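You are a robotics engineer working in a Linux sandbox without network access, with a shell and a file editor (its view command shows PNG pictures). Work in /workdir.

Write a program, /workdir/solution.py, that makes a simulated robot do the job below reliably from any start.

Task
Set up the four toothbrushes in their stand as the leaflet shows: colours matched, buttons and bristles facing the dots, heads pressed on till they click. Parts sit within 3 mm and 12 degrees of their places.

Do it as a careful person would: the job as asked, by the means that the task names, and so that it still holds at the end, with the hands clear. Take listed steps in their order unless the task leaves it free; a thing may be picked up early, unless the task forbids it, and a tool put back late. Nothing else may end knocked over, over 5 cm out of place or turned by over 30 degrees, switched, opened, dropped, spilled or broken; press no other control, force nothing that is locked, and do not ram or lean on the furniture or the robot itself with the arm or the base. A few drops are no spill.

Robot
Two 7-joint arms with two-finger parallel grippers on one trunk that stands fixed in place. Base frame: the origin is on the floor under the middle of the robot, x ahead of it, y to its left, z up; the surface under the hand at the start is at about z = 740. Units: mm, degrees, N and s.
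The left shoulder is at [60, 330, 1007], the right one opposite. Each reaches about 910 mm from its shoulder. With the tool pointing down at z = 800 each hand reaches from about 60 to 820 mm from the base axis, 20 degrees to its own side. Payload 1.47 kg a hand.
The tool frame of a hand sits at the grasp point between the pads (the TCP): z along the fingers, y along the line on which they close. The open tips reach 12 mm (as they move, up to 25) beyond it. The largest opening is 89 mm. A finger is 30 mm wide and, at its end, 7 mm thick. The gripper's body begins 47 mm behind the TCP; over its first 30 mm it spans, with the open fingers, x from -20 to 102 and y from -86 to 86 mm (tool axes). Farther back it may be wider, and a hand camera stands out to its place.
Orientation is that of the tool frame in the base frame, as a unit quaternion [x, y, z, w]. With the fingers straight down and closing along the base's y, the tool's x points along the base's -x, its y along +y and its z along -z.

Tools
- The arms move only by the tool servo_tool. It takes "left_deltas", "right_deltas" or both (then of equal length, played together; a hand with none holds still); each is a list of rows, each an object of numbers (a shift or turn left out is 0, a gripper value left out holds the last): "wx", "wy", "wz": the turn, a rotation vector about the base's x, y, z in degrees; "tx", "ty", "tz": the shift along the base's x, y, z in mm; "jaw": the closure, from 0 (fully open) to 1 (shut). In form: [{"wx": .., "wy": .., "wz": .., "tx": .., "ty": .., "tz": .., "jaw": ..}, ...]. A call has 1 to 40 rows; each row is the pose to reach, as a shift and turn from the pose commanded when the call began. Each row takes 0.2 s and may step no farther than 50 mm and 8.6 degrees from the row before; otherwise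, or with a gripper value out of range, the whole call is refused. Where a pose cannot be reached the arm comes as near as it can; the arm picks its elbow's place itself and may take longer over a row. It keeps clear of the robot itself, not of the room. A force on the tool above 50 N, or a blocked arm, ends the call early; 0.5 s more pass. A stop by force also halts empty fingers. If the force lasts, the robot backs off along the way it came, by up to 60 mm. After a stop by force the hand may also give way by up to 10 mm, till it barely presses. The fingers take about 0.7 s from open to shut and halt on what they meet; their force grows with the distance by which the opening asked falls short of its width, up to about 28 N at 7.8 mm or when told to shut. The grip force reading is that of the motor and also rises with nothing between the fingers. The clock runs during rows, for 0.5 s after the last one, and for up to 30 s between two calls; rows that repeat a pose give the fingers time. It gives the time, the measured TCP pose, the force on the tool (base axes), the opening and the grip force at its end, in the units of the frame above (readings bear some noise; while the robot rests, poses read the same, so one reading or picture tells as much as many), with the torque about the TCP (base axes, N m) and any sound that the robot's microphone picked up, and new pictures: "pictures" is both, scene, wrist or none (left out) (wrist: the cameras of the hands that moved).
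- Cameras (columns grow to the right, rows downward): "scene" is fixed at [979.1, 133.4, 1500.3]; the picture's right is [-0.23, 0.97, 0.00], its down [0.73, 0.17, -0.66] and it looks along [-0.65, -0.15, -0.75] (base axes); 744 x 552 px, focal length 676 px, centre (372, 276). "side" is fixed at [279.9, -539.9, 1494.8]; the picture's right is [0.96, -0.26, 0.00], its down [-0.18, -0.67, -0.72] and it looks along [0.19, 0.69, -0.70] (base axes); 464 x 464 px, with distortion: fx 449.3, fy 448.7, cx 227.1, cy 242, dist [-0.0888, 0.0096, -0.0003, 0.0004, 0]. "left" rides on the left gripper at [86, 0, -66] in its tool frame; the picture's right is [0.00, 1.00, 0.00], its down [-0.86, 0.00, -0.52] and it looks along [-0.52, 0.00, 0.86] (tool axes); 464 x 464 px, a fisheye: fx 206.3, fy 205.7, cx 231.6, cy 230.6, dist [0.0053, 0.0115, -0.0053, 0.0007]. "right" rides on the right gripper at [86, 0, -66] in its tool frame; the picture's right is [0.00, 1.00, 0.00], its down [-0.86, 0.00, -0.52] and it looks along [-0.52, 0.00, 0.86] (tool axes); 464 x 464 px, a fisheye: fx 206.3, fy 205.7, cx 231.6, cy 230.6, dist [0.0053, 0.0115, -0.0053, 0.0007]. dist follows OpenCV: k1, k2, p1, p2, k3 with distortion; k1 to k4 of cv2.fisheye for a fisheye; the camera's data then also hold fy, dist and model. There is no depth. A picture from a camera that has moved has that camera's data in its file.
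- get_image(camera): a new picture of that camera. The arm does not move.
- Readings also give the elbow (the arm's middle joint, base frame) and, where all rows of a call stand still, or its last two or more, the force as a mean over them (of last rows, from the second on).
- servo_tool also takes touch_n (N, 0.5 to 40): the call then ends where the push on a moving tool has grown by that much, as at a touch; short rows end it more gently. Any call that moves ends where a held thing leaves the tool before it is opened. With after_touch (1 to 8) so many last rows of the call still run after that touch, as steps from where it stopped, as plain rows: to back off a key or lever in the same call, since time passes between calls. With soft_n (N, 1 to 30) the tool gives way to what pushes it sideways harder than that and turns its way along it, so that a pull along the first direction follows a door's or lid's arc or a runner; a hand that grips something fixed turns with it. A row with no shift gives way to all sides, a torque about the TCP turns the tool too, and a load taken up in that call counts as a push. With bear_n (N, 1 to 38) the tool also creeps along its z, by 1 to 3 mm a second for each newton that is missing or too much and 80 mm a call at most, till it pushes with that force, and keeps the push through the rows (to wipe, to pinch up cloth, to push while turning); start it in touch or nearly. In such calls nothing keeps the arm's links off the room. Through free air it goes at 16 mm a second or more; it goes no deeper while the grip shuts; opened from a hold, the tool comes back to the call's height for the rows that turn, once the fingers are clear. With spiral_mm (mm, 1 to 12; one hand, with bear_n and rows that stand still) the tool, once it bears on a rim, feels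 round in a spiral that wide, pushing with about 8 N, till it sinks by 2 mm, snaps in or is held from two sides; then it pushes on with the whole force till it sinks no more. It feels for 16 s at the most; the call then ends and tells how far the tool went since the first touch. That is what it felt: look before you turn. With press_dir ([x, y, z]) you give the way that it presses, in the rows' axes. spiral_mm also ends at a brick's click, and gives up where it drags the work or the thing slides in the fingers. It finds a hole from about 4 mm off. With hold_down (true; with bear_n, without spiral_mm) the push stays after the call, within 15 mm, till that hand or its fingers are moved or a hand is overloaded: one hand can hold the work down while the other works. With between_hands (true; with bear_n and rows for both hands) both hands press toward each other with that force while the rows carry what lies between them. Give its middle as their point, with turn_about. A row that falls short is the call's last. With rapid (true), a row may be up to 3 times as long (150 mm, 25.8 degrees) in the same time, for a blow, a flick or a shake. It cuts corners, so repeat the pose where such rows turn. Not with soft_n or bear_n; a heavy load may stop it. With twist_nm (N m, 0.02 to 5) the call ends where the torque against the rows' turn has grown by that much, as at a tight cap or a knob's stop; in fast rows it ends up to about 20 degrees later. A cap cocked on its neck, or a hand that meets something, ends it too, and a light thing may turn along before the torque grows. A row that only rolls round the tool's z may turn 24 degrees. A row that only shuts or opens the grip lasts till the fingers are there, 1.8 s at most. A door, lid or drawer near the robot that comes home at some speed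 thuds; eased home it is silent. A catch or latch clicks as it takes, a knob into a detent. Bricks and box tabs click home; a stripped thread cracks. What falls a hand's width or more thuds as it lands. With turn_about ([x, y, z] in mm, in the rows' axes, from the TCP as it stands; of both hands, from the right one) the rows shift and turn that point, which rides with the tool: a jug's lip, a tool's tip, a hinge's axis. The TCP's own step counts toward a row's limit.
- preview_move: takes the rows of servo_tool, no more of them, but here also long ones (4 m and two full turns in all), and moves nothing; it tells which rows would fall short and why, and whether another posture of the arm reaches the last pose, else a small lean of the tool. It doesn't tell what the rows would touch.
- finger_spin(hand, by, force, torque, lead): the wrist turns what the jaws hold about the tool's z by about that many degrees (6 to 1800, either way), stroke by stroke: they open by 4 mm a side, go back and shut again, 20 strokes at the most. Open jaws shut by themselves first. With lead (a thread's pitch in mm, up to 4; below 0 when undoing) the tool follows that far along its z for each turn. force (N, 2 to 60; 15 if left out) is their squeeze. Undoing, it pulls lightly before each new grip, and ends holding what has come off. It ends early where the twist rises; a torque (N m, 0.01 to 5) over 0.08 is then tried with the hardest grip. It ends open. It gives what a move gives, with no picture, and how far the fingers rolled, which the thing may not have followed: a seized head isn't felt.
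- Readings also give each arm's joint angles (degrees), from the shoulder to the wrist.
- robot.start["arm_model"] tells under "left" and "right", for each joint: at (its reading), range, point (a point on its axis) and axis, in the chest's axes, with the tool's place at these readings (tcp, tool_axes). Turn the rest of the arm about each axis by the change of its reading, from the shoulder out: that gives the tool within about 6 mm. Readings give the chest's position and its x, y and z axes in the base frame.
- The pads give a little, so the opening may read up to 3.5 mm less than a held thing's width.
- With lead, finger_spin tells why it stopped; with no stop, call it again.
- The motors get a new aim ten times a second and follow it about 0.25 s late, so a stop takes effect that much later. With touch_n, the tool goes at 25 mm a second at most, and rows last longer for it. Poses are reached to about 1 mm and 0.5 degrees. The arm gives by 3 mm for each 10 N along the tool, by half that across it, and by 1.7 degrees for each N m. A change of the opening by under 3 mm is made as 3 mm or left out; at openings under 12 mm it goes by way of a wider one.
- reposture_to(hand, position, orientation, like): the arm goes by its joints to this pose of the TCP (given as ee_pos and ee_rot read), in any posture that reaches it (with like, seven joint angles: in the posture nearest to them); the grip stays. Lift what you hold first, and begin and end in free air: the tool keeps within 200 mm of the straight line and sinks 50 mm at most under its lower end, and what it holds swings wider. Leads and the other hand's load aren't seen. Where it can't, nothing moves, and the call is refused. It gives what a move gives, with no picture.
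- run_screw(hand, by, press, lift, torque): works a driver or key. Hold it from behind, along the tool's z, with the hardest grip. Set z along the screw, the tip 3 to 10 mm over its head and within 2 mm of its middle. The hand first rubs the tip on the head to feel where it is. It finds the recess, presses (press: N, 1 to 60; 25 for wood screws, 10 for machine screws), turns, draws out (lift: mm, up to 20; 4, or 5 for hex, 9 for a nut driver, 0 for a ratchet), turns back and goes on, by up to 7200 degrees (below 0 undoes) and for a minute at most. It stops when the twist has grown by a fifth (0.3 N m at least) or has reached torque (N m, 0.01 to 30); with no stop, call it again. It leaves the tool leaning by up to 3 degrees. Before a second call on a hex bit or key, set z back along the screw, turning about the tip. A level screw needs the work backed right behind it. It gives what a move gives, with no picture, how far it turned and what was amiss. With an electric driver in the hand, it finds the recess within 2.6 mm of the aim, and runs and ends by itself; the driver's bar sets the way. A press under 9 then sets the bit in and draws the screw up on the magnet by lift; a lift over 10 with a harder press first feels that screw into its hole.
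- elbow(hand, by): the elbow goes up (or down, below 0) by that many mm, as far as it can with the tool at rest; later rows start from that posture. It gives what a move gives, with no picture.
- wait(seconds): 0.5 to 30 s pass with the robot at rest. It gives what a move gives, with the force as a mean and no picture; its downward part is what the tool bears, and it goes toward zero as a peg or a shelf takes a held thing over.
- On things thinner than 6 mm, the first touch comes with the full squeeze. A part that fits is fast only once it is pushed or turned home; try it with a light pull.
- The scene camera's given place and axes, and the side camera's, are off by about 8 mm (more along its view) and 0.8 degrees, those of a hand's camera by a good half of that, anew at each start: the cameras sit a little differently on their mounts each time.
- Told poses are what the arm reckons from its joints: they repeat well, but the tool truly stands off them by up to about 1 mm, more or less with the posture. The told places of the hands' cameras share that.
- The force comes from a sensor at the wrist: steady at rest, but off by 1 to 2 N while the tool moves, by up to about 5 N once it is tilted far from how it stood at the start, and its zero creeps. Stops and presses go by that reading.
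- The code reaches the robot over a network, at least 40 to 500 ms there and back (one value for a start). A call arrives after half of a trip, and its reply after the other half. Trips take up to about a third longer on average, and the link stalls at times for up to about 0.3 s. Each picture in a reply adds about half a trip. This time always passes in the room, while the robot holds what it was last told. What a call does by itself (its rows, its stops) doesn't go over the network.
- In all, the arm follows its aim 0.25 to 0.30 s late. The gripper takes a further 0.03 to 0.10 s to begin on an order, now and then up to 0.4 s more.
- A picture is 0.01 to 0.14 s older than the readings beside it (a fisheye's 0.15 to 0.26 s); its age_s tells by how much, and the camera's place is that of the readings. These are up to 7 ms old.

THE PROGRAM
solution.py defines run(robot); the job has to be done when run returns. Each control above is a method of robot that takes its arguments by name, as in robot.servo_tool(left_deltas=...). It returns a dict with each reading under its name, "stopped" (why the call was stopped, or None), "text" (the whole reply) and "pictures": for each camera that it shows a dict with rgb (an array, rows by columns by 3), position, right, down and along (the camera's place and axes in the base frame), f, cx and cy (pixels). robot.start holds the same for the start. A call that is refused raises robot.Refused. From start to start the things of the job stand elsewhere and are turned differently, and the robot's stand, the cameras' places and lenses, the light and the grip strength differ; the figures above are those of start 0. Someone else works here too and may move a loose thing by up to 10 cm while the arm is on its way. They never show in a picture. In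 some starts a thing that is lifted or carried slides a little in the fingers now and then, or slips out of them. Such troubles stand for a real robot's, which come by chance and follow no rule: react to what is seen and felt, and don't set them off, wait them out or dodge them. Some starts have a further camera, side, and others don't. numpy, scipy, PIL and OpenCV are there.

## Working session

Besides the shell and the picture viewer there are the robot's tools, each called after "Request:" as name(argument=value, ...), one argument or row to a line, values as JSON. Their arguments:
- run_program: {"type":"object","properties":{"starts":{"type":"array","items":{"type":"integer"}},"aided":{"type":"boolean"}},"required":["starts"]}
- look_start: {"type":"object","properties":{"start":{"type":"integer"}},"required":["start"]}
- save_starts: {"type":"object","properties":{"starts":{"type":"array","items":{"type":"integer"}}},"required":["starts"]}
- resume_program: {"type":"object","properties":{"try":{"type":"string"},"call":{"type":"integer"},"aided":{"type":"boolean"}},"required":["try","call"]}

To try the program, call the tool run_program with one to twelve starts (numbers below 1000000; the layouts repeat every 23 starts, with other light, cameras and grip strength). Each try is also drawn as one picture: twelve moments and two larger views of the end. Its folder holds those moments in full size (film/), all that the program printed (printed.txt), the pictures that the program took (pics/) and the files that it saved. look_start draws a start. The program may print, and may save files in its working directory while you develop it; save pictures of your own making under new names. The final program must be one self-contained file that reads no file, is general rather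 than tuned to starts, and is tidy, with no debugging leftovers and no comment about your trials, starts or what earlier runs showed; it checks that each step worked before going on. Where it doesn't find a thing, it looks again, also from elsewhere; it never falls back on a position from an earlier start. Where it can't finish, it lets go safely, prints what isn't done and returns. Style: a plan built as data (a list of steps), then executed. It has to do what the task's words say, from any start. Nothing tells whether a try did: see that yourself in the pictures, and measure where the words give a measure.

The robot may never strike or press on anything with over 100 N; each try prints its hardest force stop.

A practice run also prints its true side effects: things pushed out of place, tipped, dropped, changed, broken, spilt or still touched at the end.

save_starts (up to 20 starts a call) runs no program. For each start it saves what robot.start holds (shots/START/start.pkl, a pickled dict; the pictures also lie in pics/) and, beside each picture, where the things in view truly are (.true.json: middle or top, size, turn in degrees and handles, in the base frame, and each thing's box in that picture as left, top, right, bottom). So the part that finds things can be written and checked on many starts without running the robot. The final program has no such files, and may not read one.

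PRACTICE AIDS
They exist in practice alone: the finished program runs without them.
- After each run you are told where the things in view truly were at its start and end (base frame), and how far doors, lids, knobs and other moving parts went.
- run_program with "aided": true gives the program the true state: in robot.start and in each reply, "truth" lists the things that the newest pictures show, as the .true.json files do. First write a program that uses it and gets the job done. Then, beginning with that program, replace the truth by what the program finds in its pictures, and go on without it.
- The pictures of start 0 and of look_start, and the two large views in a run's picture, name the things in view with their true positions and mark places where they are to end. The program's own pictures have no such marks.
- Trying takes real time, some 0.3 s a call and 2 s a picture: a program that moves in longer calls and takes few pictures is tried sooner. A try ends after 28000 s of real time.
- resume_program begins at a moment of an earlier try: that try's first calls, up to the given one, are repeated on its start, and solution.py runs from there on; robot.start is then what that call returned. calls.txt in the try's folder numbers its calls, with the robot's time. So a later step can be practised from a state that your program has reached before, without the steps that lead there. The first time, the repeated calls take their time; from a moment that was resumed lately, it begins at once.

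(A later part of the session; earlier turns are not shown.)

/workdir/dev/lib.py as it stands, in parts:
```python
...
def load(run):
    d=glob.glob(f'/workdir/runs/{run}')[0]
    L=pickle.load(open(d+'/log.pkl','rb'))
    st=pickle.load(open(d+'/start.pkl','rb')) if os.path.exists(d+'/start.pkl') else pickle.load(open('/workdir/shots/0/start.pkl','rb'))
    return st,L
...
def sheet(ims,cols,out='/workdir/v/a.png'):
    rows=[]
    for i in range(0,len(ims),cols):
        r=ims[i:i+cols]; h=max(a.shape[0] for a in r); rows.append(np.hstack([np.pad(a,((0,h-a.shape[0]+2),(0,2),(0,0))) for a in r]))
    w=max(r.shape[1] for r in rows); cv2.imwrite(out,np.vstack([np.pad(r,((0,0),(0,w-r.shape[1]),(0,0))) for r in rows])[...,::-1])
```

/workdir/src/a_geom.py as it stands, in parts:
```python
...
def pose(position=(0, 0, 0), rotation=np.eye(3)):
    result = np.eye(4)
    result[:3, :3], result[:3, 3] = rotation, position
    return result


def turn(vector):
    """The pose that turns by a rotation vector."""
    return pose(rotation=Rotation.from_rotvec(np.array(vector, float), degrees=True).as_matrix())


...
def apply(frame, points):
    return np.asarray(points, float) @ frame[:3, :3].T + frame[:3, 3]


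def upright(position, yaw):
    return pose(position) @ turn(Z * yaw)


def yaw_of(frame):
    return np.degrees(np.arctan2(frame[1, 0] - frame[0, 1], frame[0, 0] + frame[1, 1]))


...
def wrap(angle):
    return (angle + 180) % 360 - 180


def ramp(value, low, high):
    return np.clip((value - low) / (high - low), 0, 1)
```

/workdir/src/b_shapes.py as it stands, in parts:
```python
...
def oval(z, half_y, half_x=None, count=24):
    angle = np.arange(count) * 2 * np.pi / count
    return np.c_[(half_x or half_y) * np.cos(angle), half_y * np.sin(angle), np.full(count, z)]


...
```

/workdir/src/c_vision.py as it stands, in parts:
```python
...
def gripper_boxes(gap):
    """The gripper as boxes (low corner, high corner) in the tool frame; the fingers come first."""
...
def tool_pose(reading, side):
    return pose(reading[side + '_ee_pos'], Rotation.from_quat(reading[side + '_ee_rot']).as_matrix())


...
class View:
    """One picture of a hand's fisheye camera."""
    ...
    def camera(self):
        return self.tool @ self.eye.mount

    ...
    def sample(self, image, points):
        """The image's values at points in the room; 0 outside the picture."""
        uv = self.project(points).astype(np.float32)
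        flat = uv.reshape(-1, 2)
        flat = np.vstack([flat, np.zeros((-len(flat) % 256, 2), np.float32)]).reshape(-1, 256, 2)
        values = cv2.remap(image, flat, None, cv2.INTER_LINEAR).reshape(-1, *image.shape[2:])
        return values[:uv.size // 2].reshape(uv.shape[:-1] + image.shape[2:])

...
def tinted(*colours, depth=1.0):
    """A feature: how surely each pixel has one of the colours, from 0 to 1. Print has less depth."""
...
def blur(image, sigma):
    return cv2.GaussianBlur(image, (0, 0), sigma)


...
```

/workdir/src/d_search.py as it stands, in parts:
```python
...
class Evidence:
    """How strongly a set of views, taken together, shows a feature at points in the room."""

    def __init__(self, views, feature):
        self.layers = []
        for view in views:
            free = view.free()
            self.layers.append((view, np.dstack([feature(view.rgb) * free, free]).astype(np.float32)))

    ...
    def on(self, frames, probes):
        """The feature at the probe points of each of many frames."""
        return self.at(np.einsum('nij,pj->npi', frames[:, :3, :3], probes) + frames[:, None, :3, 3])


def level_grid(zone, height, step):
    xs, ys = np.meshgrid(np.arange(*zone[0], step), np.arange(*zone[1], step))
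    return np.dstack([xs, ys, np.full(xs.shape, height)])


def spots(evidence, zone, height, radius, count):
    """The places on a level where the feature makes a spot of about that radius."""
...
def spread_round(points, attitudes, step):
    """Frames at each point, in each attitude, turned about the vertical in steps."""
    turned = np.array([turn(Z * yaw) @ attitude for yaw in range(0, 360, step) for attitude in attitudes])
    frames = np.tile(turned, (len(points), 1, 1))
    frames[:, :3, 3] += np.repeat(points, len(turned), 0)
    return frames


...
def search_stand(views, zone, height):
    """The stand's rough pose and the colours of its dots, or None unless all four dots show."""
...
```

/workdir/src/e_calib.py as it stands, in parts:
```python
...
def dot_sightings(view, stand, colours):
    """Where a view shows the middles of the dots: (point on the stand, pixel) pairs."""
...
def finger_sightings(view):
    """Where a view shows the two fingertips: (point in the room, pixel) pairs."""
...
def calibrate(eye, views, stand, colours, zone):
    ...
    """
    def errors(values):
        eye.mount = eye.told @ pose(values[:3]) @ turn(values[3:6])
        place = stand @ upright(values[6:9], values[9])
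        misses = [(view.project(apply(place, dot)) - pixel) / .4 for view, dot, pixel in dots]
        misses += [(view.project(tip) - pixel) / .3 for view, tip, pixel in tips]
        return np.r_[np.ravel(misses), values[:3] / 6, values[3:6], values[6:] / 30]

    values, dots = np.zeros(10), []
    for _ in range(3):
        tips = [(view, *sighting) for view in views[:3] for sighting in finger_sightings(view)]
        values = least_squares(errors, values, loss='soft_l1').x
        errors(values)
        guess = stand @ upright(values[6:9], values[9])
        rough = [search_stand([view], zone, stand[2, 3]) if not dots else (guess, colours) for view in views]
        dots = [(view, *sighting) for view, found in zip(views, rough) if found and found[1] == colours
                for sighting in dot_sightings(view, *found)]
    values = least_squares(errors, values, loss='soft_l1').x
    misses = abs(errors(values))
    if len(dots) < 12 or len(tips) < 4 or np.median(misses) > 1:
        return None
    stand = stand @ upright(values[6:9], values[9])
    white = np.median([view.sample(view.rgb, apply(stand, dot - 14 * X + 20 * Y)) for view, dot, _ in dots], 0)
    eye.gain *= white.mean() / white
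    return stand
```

```bash
cd /workdir/src; python3 - <<'E'
s=open('e_calib.py').read()
a=s.index("    values, dots = np.zeros(10), []"); b=s.index("    if len(dots) < 12")
s=s[:a]+'''    values = np.zeros(10)
    rough = [search_stand([view], zone, stand[2, 3]) for view in views]
    for _ in range(2):
        tips = [(view, *sighting) for view in views for sighting in finger_sightings(view)]
        dots = [(view, *sighting) for view, found in zip(views, rough) if found and found[1] == colours
                for sighting in dot_sightings(view, *found)]
        values = least_squares(errors, values, loss='soft_l1').x
        misses = abs(errors(values))
        rough = [(stand @ upright(values[6:9], values[9]), colours)] * len(views)
'''+s[b:]
s=s.replace("    stand = stand @ upright(values[6:9], values[9])\n    white","    stand = rough[0][0]\n    white")
open('e_calib.py','w').write(s)
s=open('d_search.py').read()
s=s.replace('''    def __init__(self, views, feature):
        self.layers = []
        for view in views:
            free = view.free()
''','''    def __init__(self, views, feature, hiding=lambda view: ()):
        self.layers = []
        for view in views:
            free = view.free(hiding(view))
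''')
s+='''def pale(rgb):
    """A feature: how far each pixel stands out white from what lies round it."""
    least = np.clip(rgb.min(-1), 0, 255).astype(np.uint8)
    return ramp(blur(least.astype(np.float32), .7) / (cv2.medianBlur(least, 31) + 5.), 1, 1.25)


def resting(key, rotation, height):
    """A part's pose on a level at 0, with its key point over the origin."""
    frame = pose(Z * height) @ rotation
    frame[:2, 3] = -apply(frame, key)[:2]
    return frame


def on_axis(heights):
    return np.outer(heights, Z)


def ovals(heights, radius):
    return np.vstack([oval(z, radius, count=8) for z in heights])


ON_SIDE = turn(-90 * Y)                     # the front faces up
# key: a well coloured point; inside, outside: points with and without the part's colour
Kind = namedtuple('Kind', 'name pieces spot key inside outside standing lying')
HANDLE_KIND = Kind('handle', HANDLE, 12, 50 * Z, on_axis(range(8, 100, 12)),
                   np.vstack([ovals((20, 50, 80), 26), on_axis((-12, 122))]),
                   [resting(50 * Z, pose(), 0)], [resting(z * Z, ON_SIDE, 11) for z in range(10, 100, 8)])
RING_KIND = Kind('ring', RING, 8, 5 * Z, ovals((3, 7), 7.3), np.vstack([ovals((4,), 16), on_axis((30, 40))]),
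                 [resting(5 * Z, pose(), 0)], [resting(4 * Z, ON_SIDE, 8.7)])
HEAD_KIND = Kind('head', HEAD, 5, TUFTS, box((4, 9), (-2.5, 2.5), (62, 66)), ovals((64,), 22),
                 [resting(TUFTS, pose(), 0)],
                 [resting(TUFTS, ON_SIDE @ turn(Z * roll), 6.85) for roll in (-100, -50, 0, 50, 100)])


def search_parts(kind, colour, views, zone, places, hiding=lambda view: ()):
    """Likely poses of parts of a kind, best first. places lists (level, attitudes on it)."""
    tint = Evidence(views, tinted(colour, depth=.6 if kind is HEAD_KIND else 1), hiding)
    white = Evidence(views, pale, hiding) if kind is HEAD_KIND else None
    found = []
    for level, attitudes in places:
        height = level + np.mean([apply(attitude, kind.key)[2] for attitude in attitudes])
        seeds = spots(tint, zone, height, kind.spot, 16)
        seeds[:, 2] = level
        for seed in seeds:
            frames = spread_round(seed[None], attitudes, 10)
            score = tint.on(frames, kind.inside).mean(1) - tint.on(frames, kind.outside).mean(1)
            if white:
                body = white.on(frames, on_axis(range(4, 75, 6))).mean(1)
                body -= white.on(frames, ovals((10, 40), 16)).mean(1)
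                score = np.minimum(2 * score.max(), .5) * (.5 + 2 * body)
            found.append((score.max(), frames[score.argmax()]))
    kept = []
    for score, frame in sorted(found, key=lambda item: -item[0]):
        if score > .15 and all(norm(apply(frame, kind.key) - apply(other, kind.key)) > 20 for _, other in kept):
            kept.append((score, frame))
    return kept


def face_button(frame, colour, views):
    """The handle's pose spun so that its button lies where the views show it, and how clearly."""
    frames = frame @ np.array([turn(Z * spin) for spin in range(0, 360, 5)])
    middle = box((0,), (-2, 2), (-3, 3)) + BUTTON
    border = BUTTON + [(-3, 9.5, 0), (-3, -9.5, 0), (0, 0, 14), (0, 0, -14)]
    total, weights = 0, .3
    for view in views:
        tint = Evidence([view], tinted(colour))
        sight = view.camera[:3, 3] - apply(frame, BUTTON[2] * Z)
        weight = ramp(frames[:, :3, 0] @ sight / norm(sight), .15, .6) * min(1, 200 / norm(sight)) ** 2
        weight = weight * view.sample(view.free(), apply(frame, BUTTON[2] * Z))
        total = total + weight * (tint.on(frames, border).mean(1) - tint.on(frames, middle).mean(1))
        weights = weights + weight
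    score = total / weights
    return frames[np.argmax(score)], np.max(score)


'''
open('d_search.py','w').write(s)
E
cd ..; cat > dev/g14.py <<'E'
exec(open('dev/lib.py').read())
import json
ZONE=((300,900),(-450,450)); cals=pickle.load(open('dev/cals3.pkl','rb'))
for run in ['008_start%d'%s for s in (1,2,3,6,10,11)]:
    st,L=load(run); vs=[]
    for h in('right','left'):
        e=Eye(st,h); e.mount,stand,e.gain=cals[run,h]; vs+=[View(o,e) for t,o in L if h in o.get('pictures',{}) and t=='cal']
    T={(t['name'],tuple(t['centre'])):t for _,o in L[:10] for t in o.get('truth',[])}
    def near(f,w):
        t=min([t for t in T.values() if w in t['name']],key=lambda t:norm(f[:2,3]-t['centre'][:2])); return '%.0f/%.0f'%(norm(f[:2,3]-t['centre'][:2]),wrap(yaw_of(f)+90-t['yaw']))
    t0=time.time(); out=run[4:]+' H'
    for c in COLOURS:
        r=search_parts(HANDLE_KIND,c,vs,ZONE,[(752,HANDLE_KIND.standing)]); f,s=face_button(r[0][1],c,vs)
        out+=' [%.2f %s b%.1f %s]'%(r[0][0],near(f,c+' tooth'),s,'%.2f'%r[1][0] if len(r)>1 else '')
    out+='\n   R'
    for c in COLOURS:
        r=search_parts(RING_KIND,c,vs,ZONE,[(760,RING_KIND.standing)])
        out+=' [%.2f %s %s]'%(r[0][0],near(r[0][1],c+' marker').split('/')[0],'%.2f'%r[1][0] if len(r)>1 else '')
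    r=search_parts(HEAD_KIND,'teal',vs,ZONE,[(752,HEAD_KIND.standing)])
    print(out,' B',' '.join('[%.2f %s]'%(s,near(f,'head')) for s,f in r),'%.1fs'%(time.time()-t0))
E
python3 dev/g14.py
```

```text
start1 H [0.85 5/-22 b0.5 0.35] [0.71 1/13 b0.2 0.41] [0.84 4/-7 b0.5 0.42] [0.70 5/-7 b0.6 0.37]
   R [0.54 369 0.21] [0.43 433 0.19] [0.53 316 0.25] [0.43 402 0.29]  B [0.45 0/-57] [0.45 1/-27] [0.43 3/8] [0.16 1/-47] 1.7s
start2 H [0.81 4/-4 b0.5 0.35] [0.74 2/11 b0.2 0.43] [0.81 4/1 b0.5 0.39] [0.80 10/-19 b0.4 0.46]
   R [0.54 366 0.21] [0.41 422 0.27] [0.53 312 0.25] [0.49 4 0.37]  B [0.52 4/-4] [0.47 3/-19] [0.17 3/-69] 1.8s
start3 H [0.72 5/3 b0.4 0.34] [0.78 2/8 b0.2 0.44] [0.84 6/-7 b0.5 0.41] [0.68 3/-12 b0.6 0.42]
   R [0.49 367 0.23] [0.49 426 0.31] [0.54 314 0.24] [0.45 368 0.42]  B [0.47 2/-12] [0.41 1/-32] 1.7s
start6 H [0.72 6/2 b0.3 0.33] [0.80 4/-3 b0.2 0.41] [0.82 3/-3 b0.6 0.35] [0.82 4/-18 b0.6 0.42]
   R [0.50 367 0.20] [0.53 429 0.42] [0.51 315 0.19] [0.41 373 0.37]  B [0.60 2/-28] [0.34 2/-28] 2.0s
start10 H [0.81 4/-2 b0.4 0.36] [0.79 4/8 b0.1 0.42] [0.83 3/-2 b0.5 0.41] [0.82 5/-22 b0.5 0.47]
   R [0.52 370 0.22] [0.54 429 0.23] [0.51 317 0.24] [0.40 372 0.31]  B [0.58 1/-22] [0.52 2/13] [0.39 0/-52] [0.22 3/8] 1.6s
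start11 H [0.69 2/6 b0.5 0.32] [0.82 4/-4 b0.2 0.42] [0.82 2/-4 b0.6 0.41] [0.73 2/-9 b0.7 0.38]
   R [0.41 366 0.20] [0.51 430 0.30] [0.47 317 0.20] [0.23 375 0.22]  B [0.53 1/-29] [0.44 2/-59] [0.16 3/-59] 2.0s
```

```bash
cd /workdir; cat > dev/g15.py <<'E'
exec(open('dev/lib.py').read())
ZONE=((400,760),(-280,300)); cals=pickle.load(open('dev/cals3.pkl','rb')); ims=[]
for run in ['008_start%d'%s for s in (3,6,11)]:
    st,L=load(run); vs=[]
    for h in('right','left'):
        e=Eye(st,h); e.mount,stand,e.gain=cals[run,h]; vs+=[View(o,e) for t,o in L if h in o.get('pictures',{}) and t=='cal']
    P=Evidence(vs,pale); g=lambda E,z:E.at(level_grid(ZONE,z,1.3))
    G=lambda a:np.dstack([np.clip(a,0,1)*255]*3).astype(np.uint8)
    ims+=[G(g(Evidence(vs,tinted('teal',depth=.4)),816)*2),G(g(P,820)),G(np.mean([g(P,z) for z in range(760,827,8)],0))]
    ims.append((np.dstack([g(Evidence(vs,tinted(c,depth=.7)),765) for c in('pink','green','blue')])*255).astype(np.uint8)); ims.append(G(g(Evidence(vs,tinted('yellow',depth=.85)),765)))
sheet(ims,5)
E
python3 dev/g15.py
```

```text
(no output)
```

View /workdir/v/a.png

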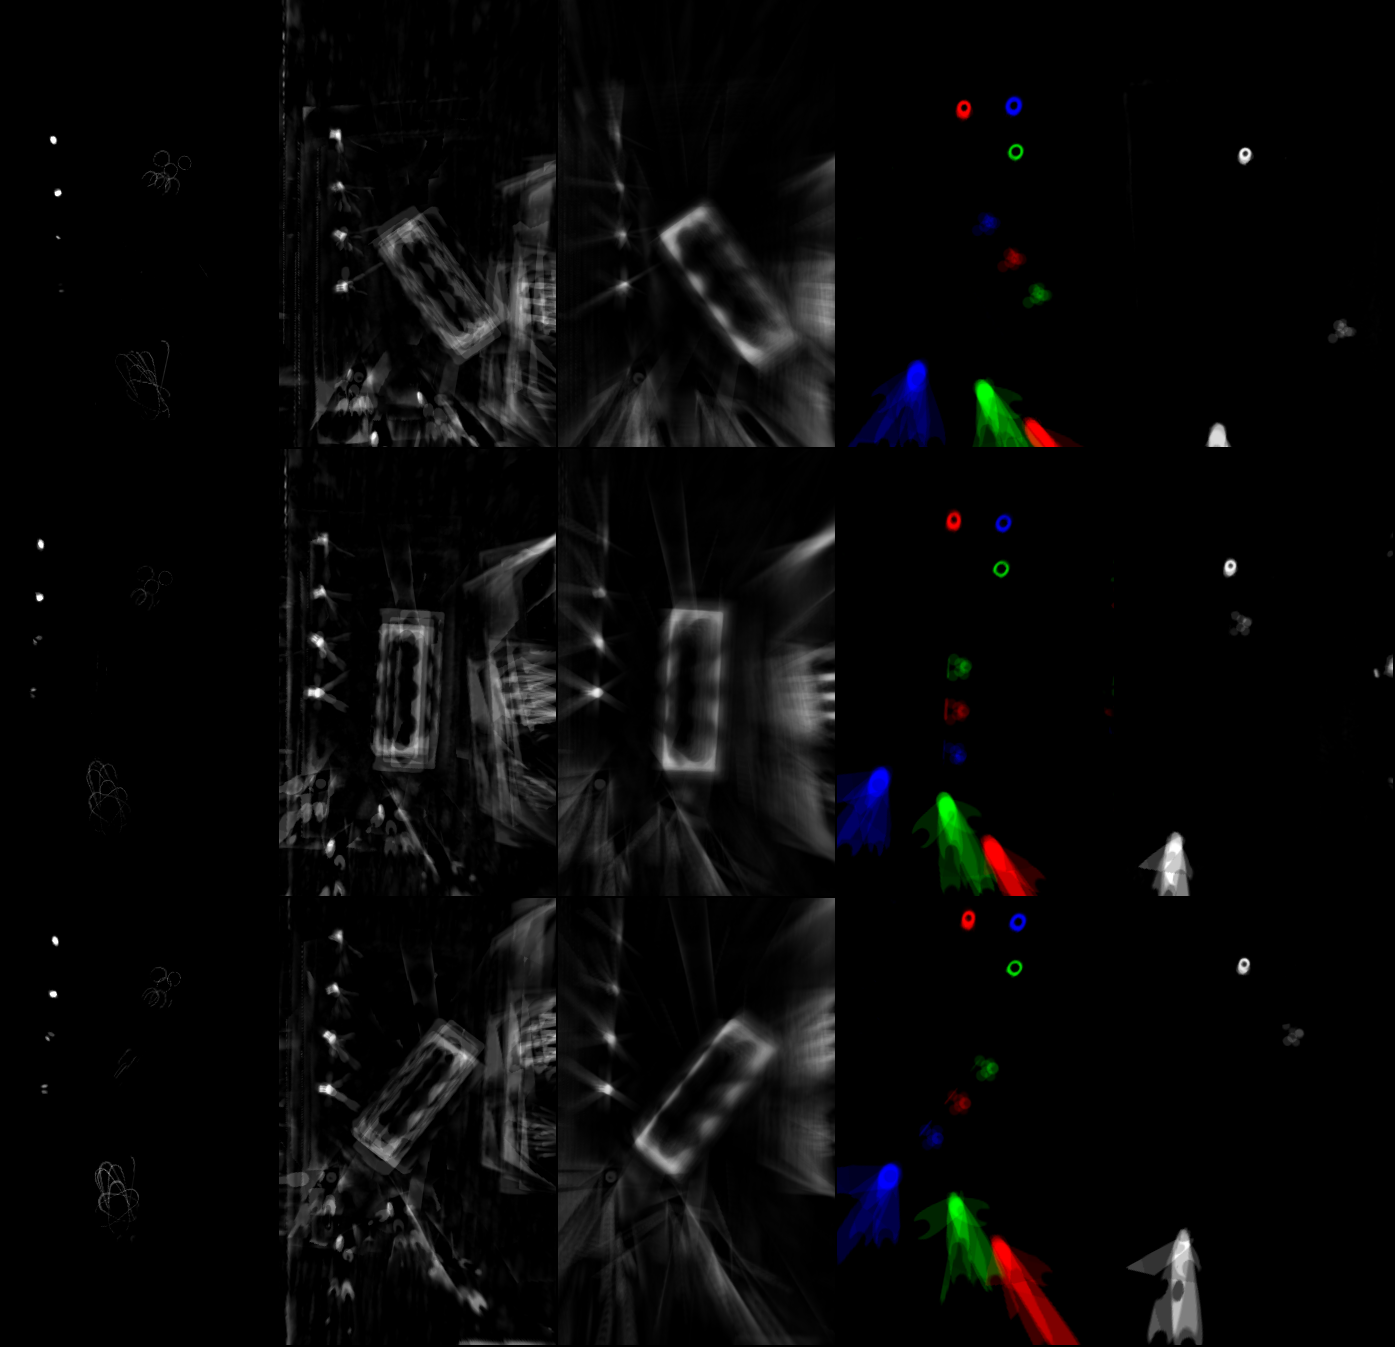

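```bash
cd /workdir; cat > dev/g16.py <<'E'
exec(open('dev/lib.py').read())
import json
st,L=load('004_start0'); ims=[]
for i in (29,30):
    o=L[i][1]; p=o['pictures']['scene']; T=tool_pose(o,'left'); print(o['left_finger_gap'],T.round(2))
    R=np.c_[p['right'],p['down'],p['along']]
    def pr(P): q=(P-p['position'])@R; return np.stack([p['cx']+p['f']*q[...,0]/q[...,2],p['cy']+p['f']*q[...,1]/q[...,2]],-1).astype(np.float32)
    c=apply(inv(T),p['position']); print(c)
    A,B=np.meshgrid(np.arange(-110,110,.3),np.arange(-150,50,.3))
    P=np.dstack([0*A,A,B]) if abs(c[0])>abs(c[1]) else np.dstack([A,0*A,B])
    I=cv2.remap((p['rgb']**.6*255**.4).astype(np.uint8),pr(apply(T,P)),None,cv2.INTER_CUBIC); J=I.copy()
    for a in range(-100,110,10): cv2.line(J,(int((a+110)/.3),0),(int((a+110)/.3),700),(255,0,0) if a%50==0 else (0,160,255),1)
    for b in range(-150,50,10): cv2.line(J,(0,int((b+150)/.3)),(800,int((b+150)/.3)),(255,0,0) if b%50==0 else (0,160,255),1)
    I=(I*.7+J*.3).astype(np.uint8); k=1 if abs(c[0])>abs(c[1]) else 0
    for lo,hi in gripper_boxes(o['left_finger_gap']): cv2.rectangle(I,(int((lo[k]+110)/.3),int((lo[2]+150)/.3)),(int((hi[k]+110)/.3),int((hi[2]+150)/.3)),(0,255,0),1)
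    ims.append(I)
sheet(ims,2)
E
python3 dev/g16.py
```

```text
17.8 [[  -0.84   -0.23    0.49  640.5 ]
 [  -0.2     0.97    0.12   60.8 ]
 [  -0.5     0.     -0.87 1080.  ]
 [   0.      0.      0.      1.  ]]
[-510.07   -5.88 -190.71]
17.8 [[   0.23   -0.97   -0.    620.5 ]
 [  -0.97   -0.23   -0.     60.  ]
 [   0.      0.     -1.   1079.9 ]
 [   0.      0.      0.      1.  ]]
[  10.15 -365.25 -420.96]
```

View /workdir/v/a.png

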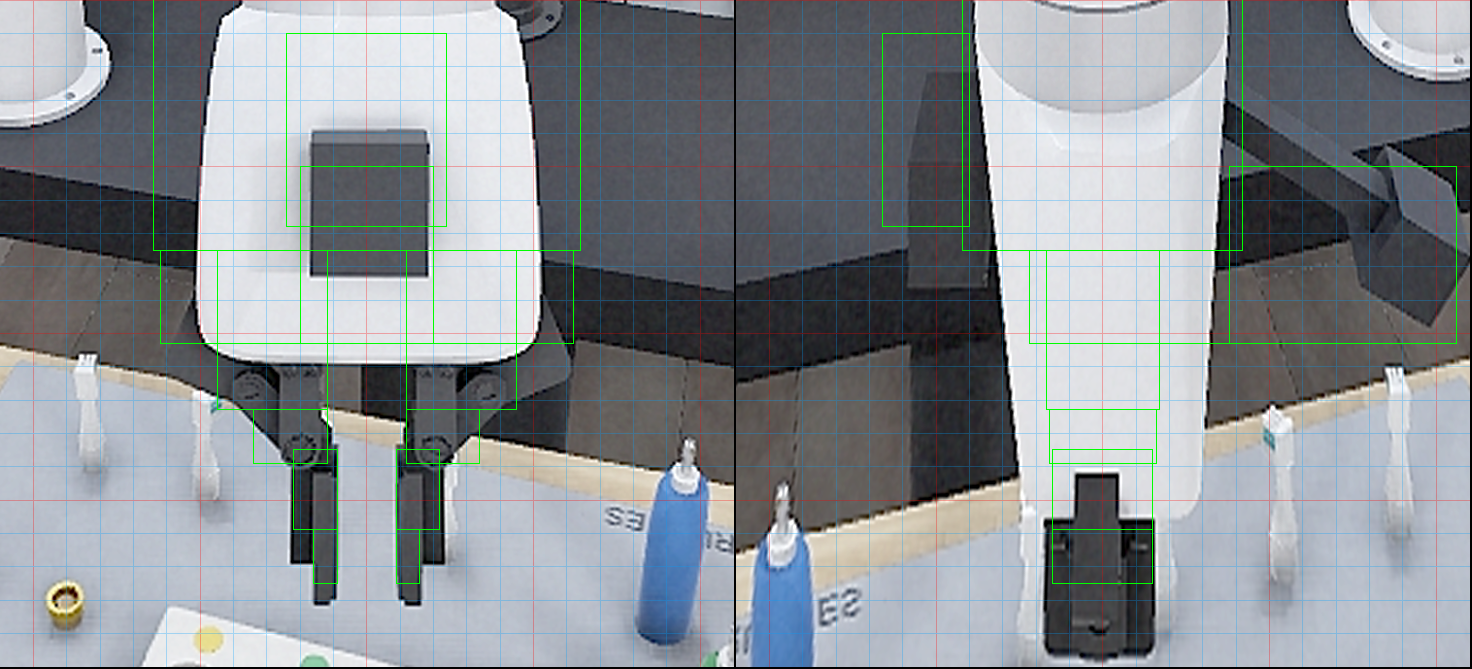

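```bash
cd /workdir && ls -la . src dev && cat src/a_geom.py src/b_shapes.py
```

```text
.:
total 48
drwxr-xr-x  9 agent agent 4096 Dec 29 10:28 .
drwxr-xr-x 22 root  root  4096 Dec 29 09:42 ..
drwxr-xr-x  2 agent agent 4096 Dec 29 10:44 dev
drwxr-xr-x  2 agent agent 4096 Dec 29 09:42 pics
drwxr-xr-x 13 agent agent 4096 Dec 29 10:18 runs
drwxr-xr-x 25 agent agent 4096 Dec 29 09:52 shots
-rw-r--r--  1 agent agent 5485 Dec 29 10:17 solution.py
drwxr-xr-x  2 agent agent 4096 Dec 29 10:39 src
drwxr-xr-x  3 agent agent 4096 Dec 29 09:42 start0
drwxr-xr-x  2 agent agent 4096 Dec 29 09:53 v

dev:
total 172
drwxr-xr-x 2 agent agent 4096 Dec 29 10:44 .
drwxr-xr-x 9 agent agent 4096 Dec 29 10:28 ..
-rw-r--r-- 1 agent agent 2649 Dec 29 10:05 base.py
-rw-r--r-- 1 agent agent 1020 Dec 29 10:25 c1.py
-rw-r--r-- 1 agent agent  546 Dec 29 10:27 c2.py
-rw-r--r-- 1 agent agent  293 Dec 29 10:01 cal0.pkl
-rw-r--r-- 1 agent agent 4804 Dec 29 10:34 cals.pkl
-rw-r--r-- 1 agent agent 4804 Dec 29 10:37 cals2.pkl
-rw-r--r-- 1 agent agent 4675 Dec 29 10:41 cals3.pkl
-rw-r--r-- 1 agent agent 1685 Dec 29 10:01 cam0.py
-rw-r--r-- 1 agent agent  996 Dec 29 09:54 e1.py
-rw-r--r-- 1 agent agent 1272 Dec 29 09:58 e2.py
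-rw-r--r-- 1 agent agent 1644 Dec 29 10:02 e3.py
-rw-r--r-- 1 agent agent  783 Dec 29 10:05 e4.py
-rw-r--r-- 1 agent agent 1295 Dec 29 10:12 e5.py
-rw-r--r-- 1 agent agent 2836 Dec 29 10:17 e6.py
-rw-r--r-- 1 agent agent  359 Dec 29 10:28 g1.py
-rw-r--r-- 1 agent agent  743 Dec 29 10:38 g10.py
-rw-r--r-- 1 agent agent  572 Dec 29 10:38 g11.py
-rw-r--r-- 1 agent agent  979 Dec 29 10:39 g12.py
-rw-r--r-- 1 agent agent  682 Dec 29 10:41 g13.py
-rw-r--r-- 1 agent agent 1302 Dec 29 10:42 g14.py
-rw-r--r-- 1 agent agent  797 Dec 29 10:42 g15.py
-rw-r--r-- 1 agent agent 1199 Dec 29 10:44 g16.py
-rw-r--r-- 1 agent agent 1170 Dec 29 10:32 g2.py
-rw-r--r-- 1 agent agent  840 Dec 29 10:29 g3.py
-rw-r--r-- 1 agent agent 1514 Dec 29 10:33 g4.py
-rw-r--r-- 1 agent agent  951 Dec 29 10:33 g5.py
-rw-r--r-- 1 agent agent 1765 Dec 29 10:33 g6.py
-rw-r--r-- 1 agent agent 1536 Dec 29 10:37 g7.py
-rw-r--r-- 1 agent agent  911 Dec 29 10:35 g8.py
-rw-r--r-- 1 agent agent 2712 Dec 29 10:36 g9.py
-rw-r--r-- 1 agent agent 1765 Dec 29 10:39 lib.py
-rw-r--r-- 1 agent agent  727 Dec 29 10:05 lm.py
-rw-r--r-- 1 agent agent  598 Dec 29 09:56 mont.py
-rw-r--r-- 1 agent agent  786 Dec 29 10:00 t1.py
-rw-r--r-- 1 agent agent 2544 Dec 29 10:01 t2.py
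-rw-r--r-- 1 agent agent 1330 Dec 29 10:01 t3.py
-rw-r--r-- 1 agent agent 1065 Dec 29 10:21 t4.py
-rw-r--r-- 1 agent agent  590 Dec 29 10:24 v1.py

src:
total 40
drwxr-xr-x 2 agent agent  4096 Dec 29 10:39 .
drwxr-xr-x 9 agent agent  4096 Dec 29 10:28 ..
-rw-r--r-- 1 agent agent  1658 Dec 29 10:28 a_geom.py
-rw-r--r-- 1 agent agent  2435 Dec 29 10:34 b_shapes.py
-rw-r--r-- 1 agent agent 11201 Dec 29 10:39 c_vision.py
-rw-r--r-- 1 agent agent  6902 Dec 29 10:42 d_search.py
-rw-r--r-- 1 agent agent  3209 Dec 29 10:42 e_calib.py
"""Set up four toothbrushes in their stand: handles first, then marker rings, then brush heads.

Lengths are in mm, angles in degrees, forces in N. A pose is a 4 x 4 matrix in the base frame.
A part's own frame has its origin in the middle of its foot, z along its axis and x out of its
front (button, bristles). The stand's frame lies in the middle of its top, x toward the dots.
"""
import itertools
import re
from collections import namedtuple

import cv2
import numpy as np
from scipy.optimize import least_squares
from scipy.spatial.transform import Rotation

# ------------------------------------------------------------------------------------ geometry

X, Y, Z = np.eye(3)
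inv, norm = np.linalg.inv, np.linalg.norm


def pose(position=(0, 0, 0), rotation=np.eye(3)):
    result = np.eye(4)
    result[:3, :3], result[:3, 3] = rotation, position
    return result


def turn(vector):
    """The pose that turns by a rotation vector."""
    return pose(rotation=Rotation.from_rotvec(np.array(vector, float), degrees=True).as_matrix())


def rotvec(rotation):
    return Rotation.from_matrix(rotation[..., :3, :3].copy()).as_rotvec(degrees=True)


def apply(frame, points):
    return np.asarray(points, float) @ frame[:3, :3].T + frame[:3, 3]


def upright(position, yaw):
    return pose(position) @ turn(Z * yaw)


def yaw_of(frame):
    return np.degrees(np.arctan2(frame[1, 0] - frame[0, 1], frame[0, 0] + frame[1, 1]))


def lean_of(frame):
    return np.degrees(np.arccos(np.clip(frame[2, 2], -1, 1)))


def wrap(angle):
    return (angle + 180) % 360 - 180


def ramp(value, low, high):
    return np.clip((value - low) / (high - low), 0, 1)


# -------------------------------------------------------------------------------- the products

COLOURS = ('blue', 'pink', 'green', 'yellow')
# hue, tolerance of the hue, and the saturations over which a pixel comes to count
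HUES = dict(blue=(215, 20, .28, .48), pink=(338, 26, .14, .34), green=(132, 28, .15, .38),
            yellow=(46, 12, .42, .60), teal=(183, 17, .15, .42))
COLOURED, WHITE, GREY, UNSURE = range(4)

STAND_SIZE = (68, 208, 36)
SLOTS = (-78, -26, 26, 78)                  # along the stand's y
HOLE_X, DOT_X, HOLE_DEPTH = -6, 20, 26
SHOULDER, COLLAR_TOP, SHAFT_TOP = 104, 112, 132
RING_HEIGHT, HEAD_HEIGHT = 8, 75

# A convex piece of a shape; one with a facing sits on the side of the body that faces that way.
Piece = namedtuple('Piece', 'label points facing', defaults=[None])


def oval(z, half_y, half_x=None, count=24):
    angle = np.arange(count) * 2 * np.pi / count
    return np.c_[(half_x or half_y) * np.cos(angle), half_y * np.sin(angle), np.full(count, z)]


def lathe(label, profile, flat=1.0):
    ovals = [oval(z, radius, radius * flat) for z, radius in profile]
    return [Piece(label, np.vstack(pair)) for pair in zip(ovals, ovals[1:])]


def box(xs, ys, zs):
    return np.array(list(itertools.product(xs, ys, zs)), float)


def along_x(xs, y, z, half_y, half_z, count=10):
    """An oval rod that points out of the front."""
    rim = oval(0, half_y, half_z, count)[:, [2, 1, 0]]
    return np.vstack([rim + (x, y, z) for x in xs])


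HANDLE_PROFILE = [(0, 12.8), (26, 12.8), (50, 13.7), (72, 13.8), (90, 13.2), (100, 12.5), (104.5, 11)]
BUTTON = np.array([11.5, 0, 75])
HANDLE_TOP = (lathe(WHITE, [(104.5, 5.8), (COLLAR_TOP, 5.8)]) + lathe(GREY, [(COLLAR_TOP, 2.4), (SHAFT_TOP, 2.4)])
              + [Piece(WHITE, along_x((10.5, 12), 0, BUTTON[2], 5.4, 7.5, 16), X)])
HANDLE = lathe(COLOURED, HANDLE_PROFILE, .81) + HANDLE_TOP
RING = [Piece(COLOURED, np.vstack([oval(0, 8.7), oval(RING_HEIGHT, 8.7)])),
        Piece(UNSURE, oval(RING_HEIGHT, 5.5), Z), Piece(UNSURE, oval(0, 5.5), -Z)]
TUFTS = np.array([6.6, 0, 64.3])
HEAD = (lathe(GREY, [(0, 6.85), (21.6, 6.85), (39, 3.5), (52, 3.5)])
        + [Piece(GREY, np.vstack([box((-2, 2.3), (-5.3, 5.3), (54, 73)), box((-2, 2.3), (-3.3, 3.3), (52, 75))]))]
        + [Piece(COLOURED if abs(row) < 2 else WHITE, along_x((2.3, 11), 3.1 * column, TUFTS[2] + 2.7 * row, 1, 1, 8), X)
           for row in range(-3, 4) for column in (-1, 0, 1)])
```

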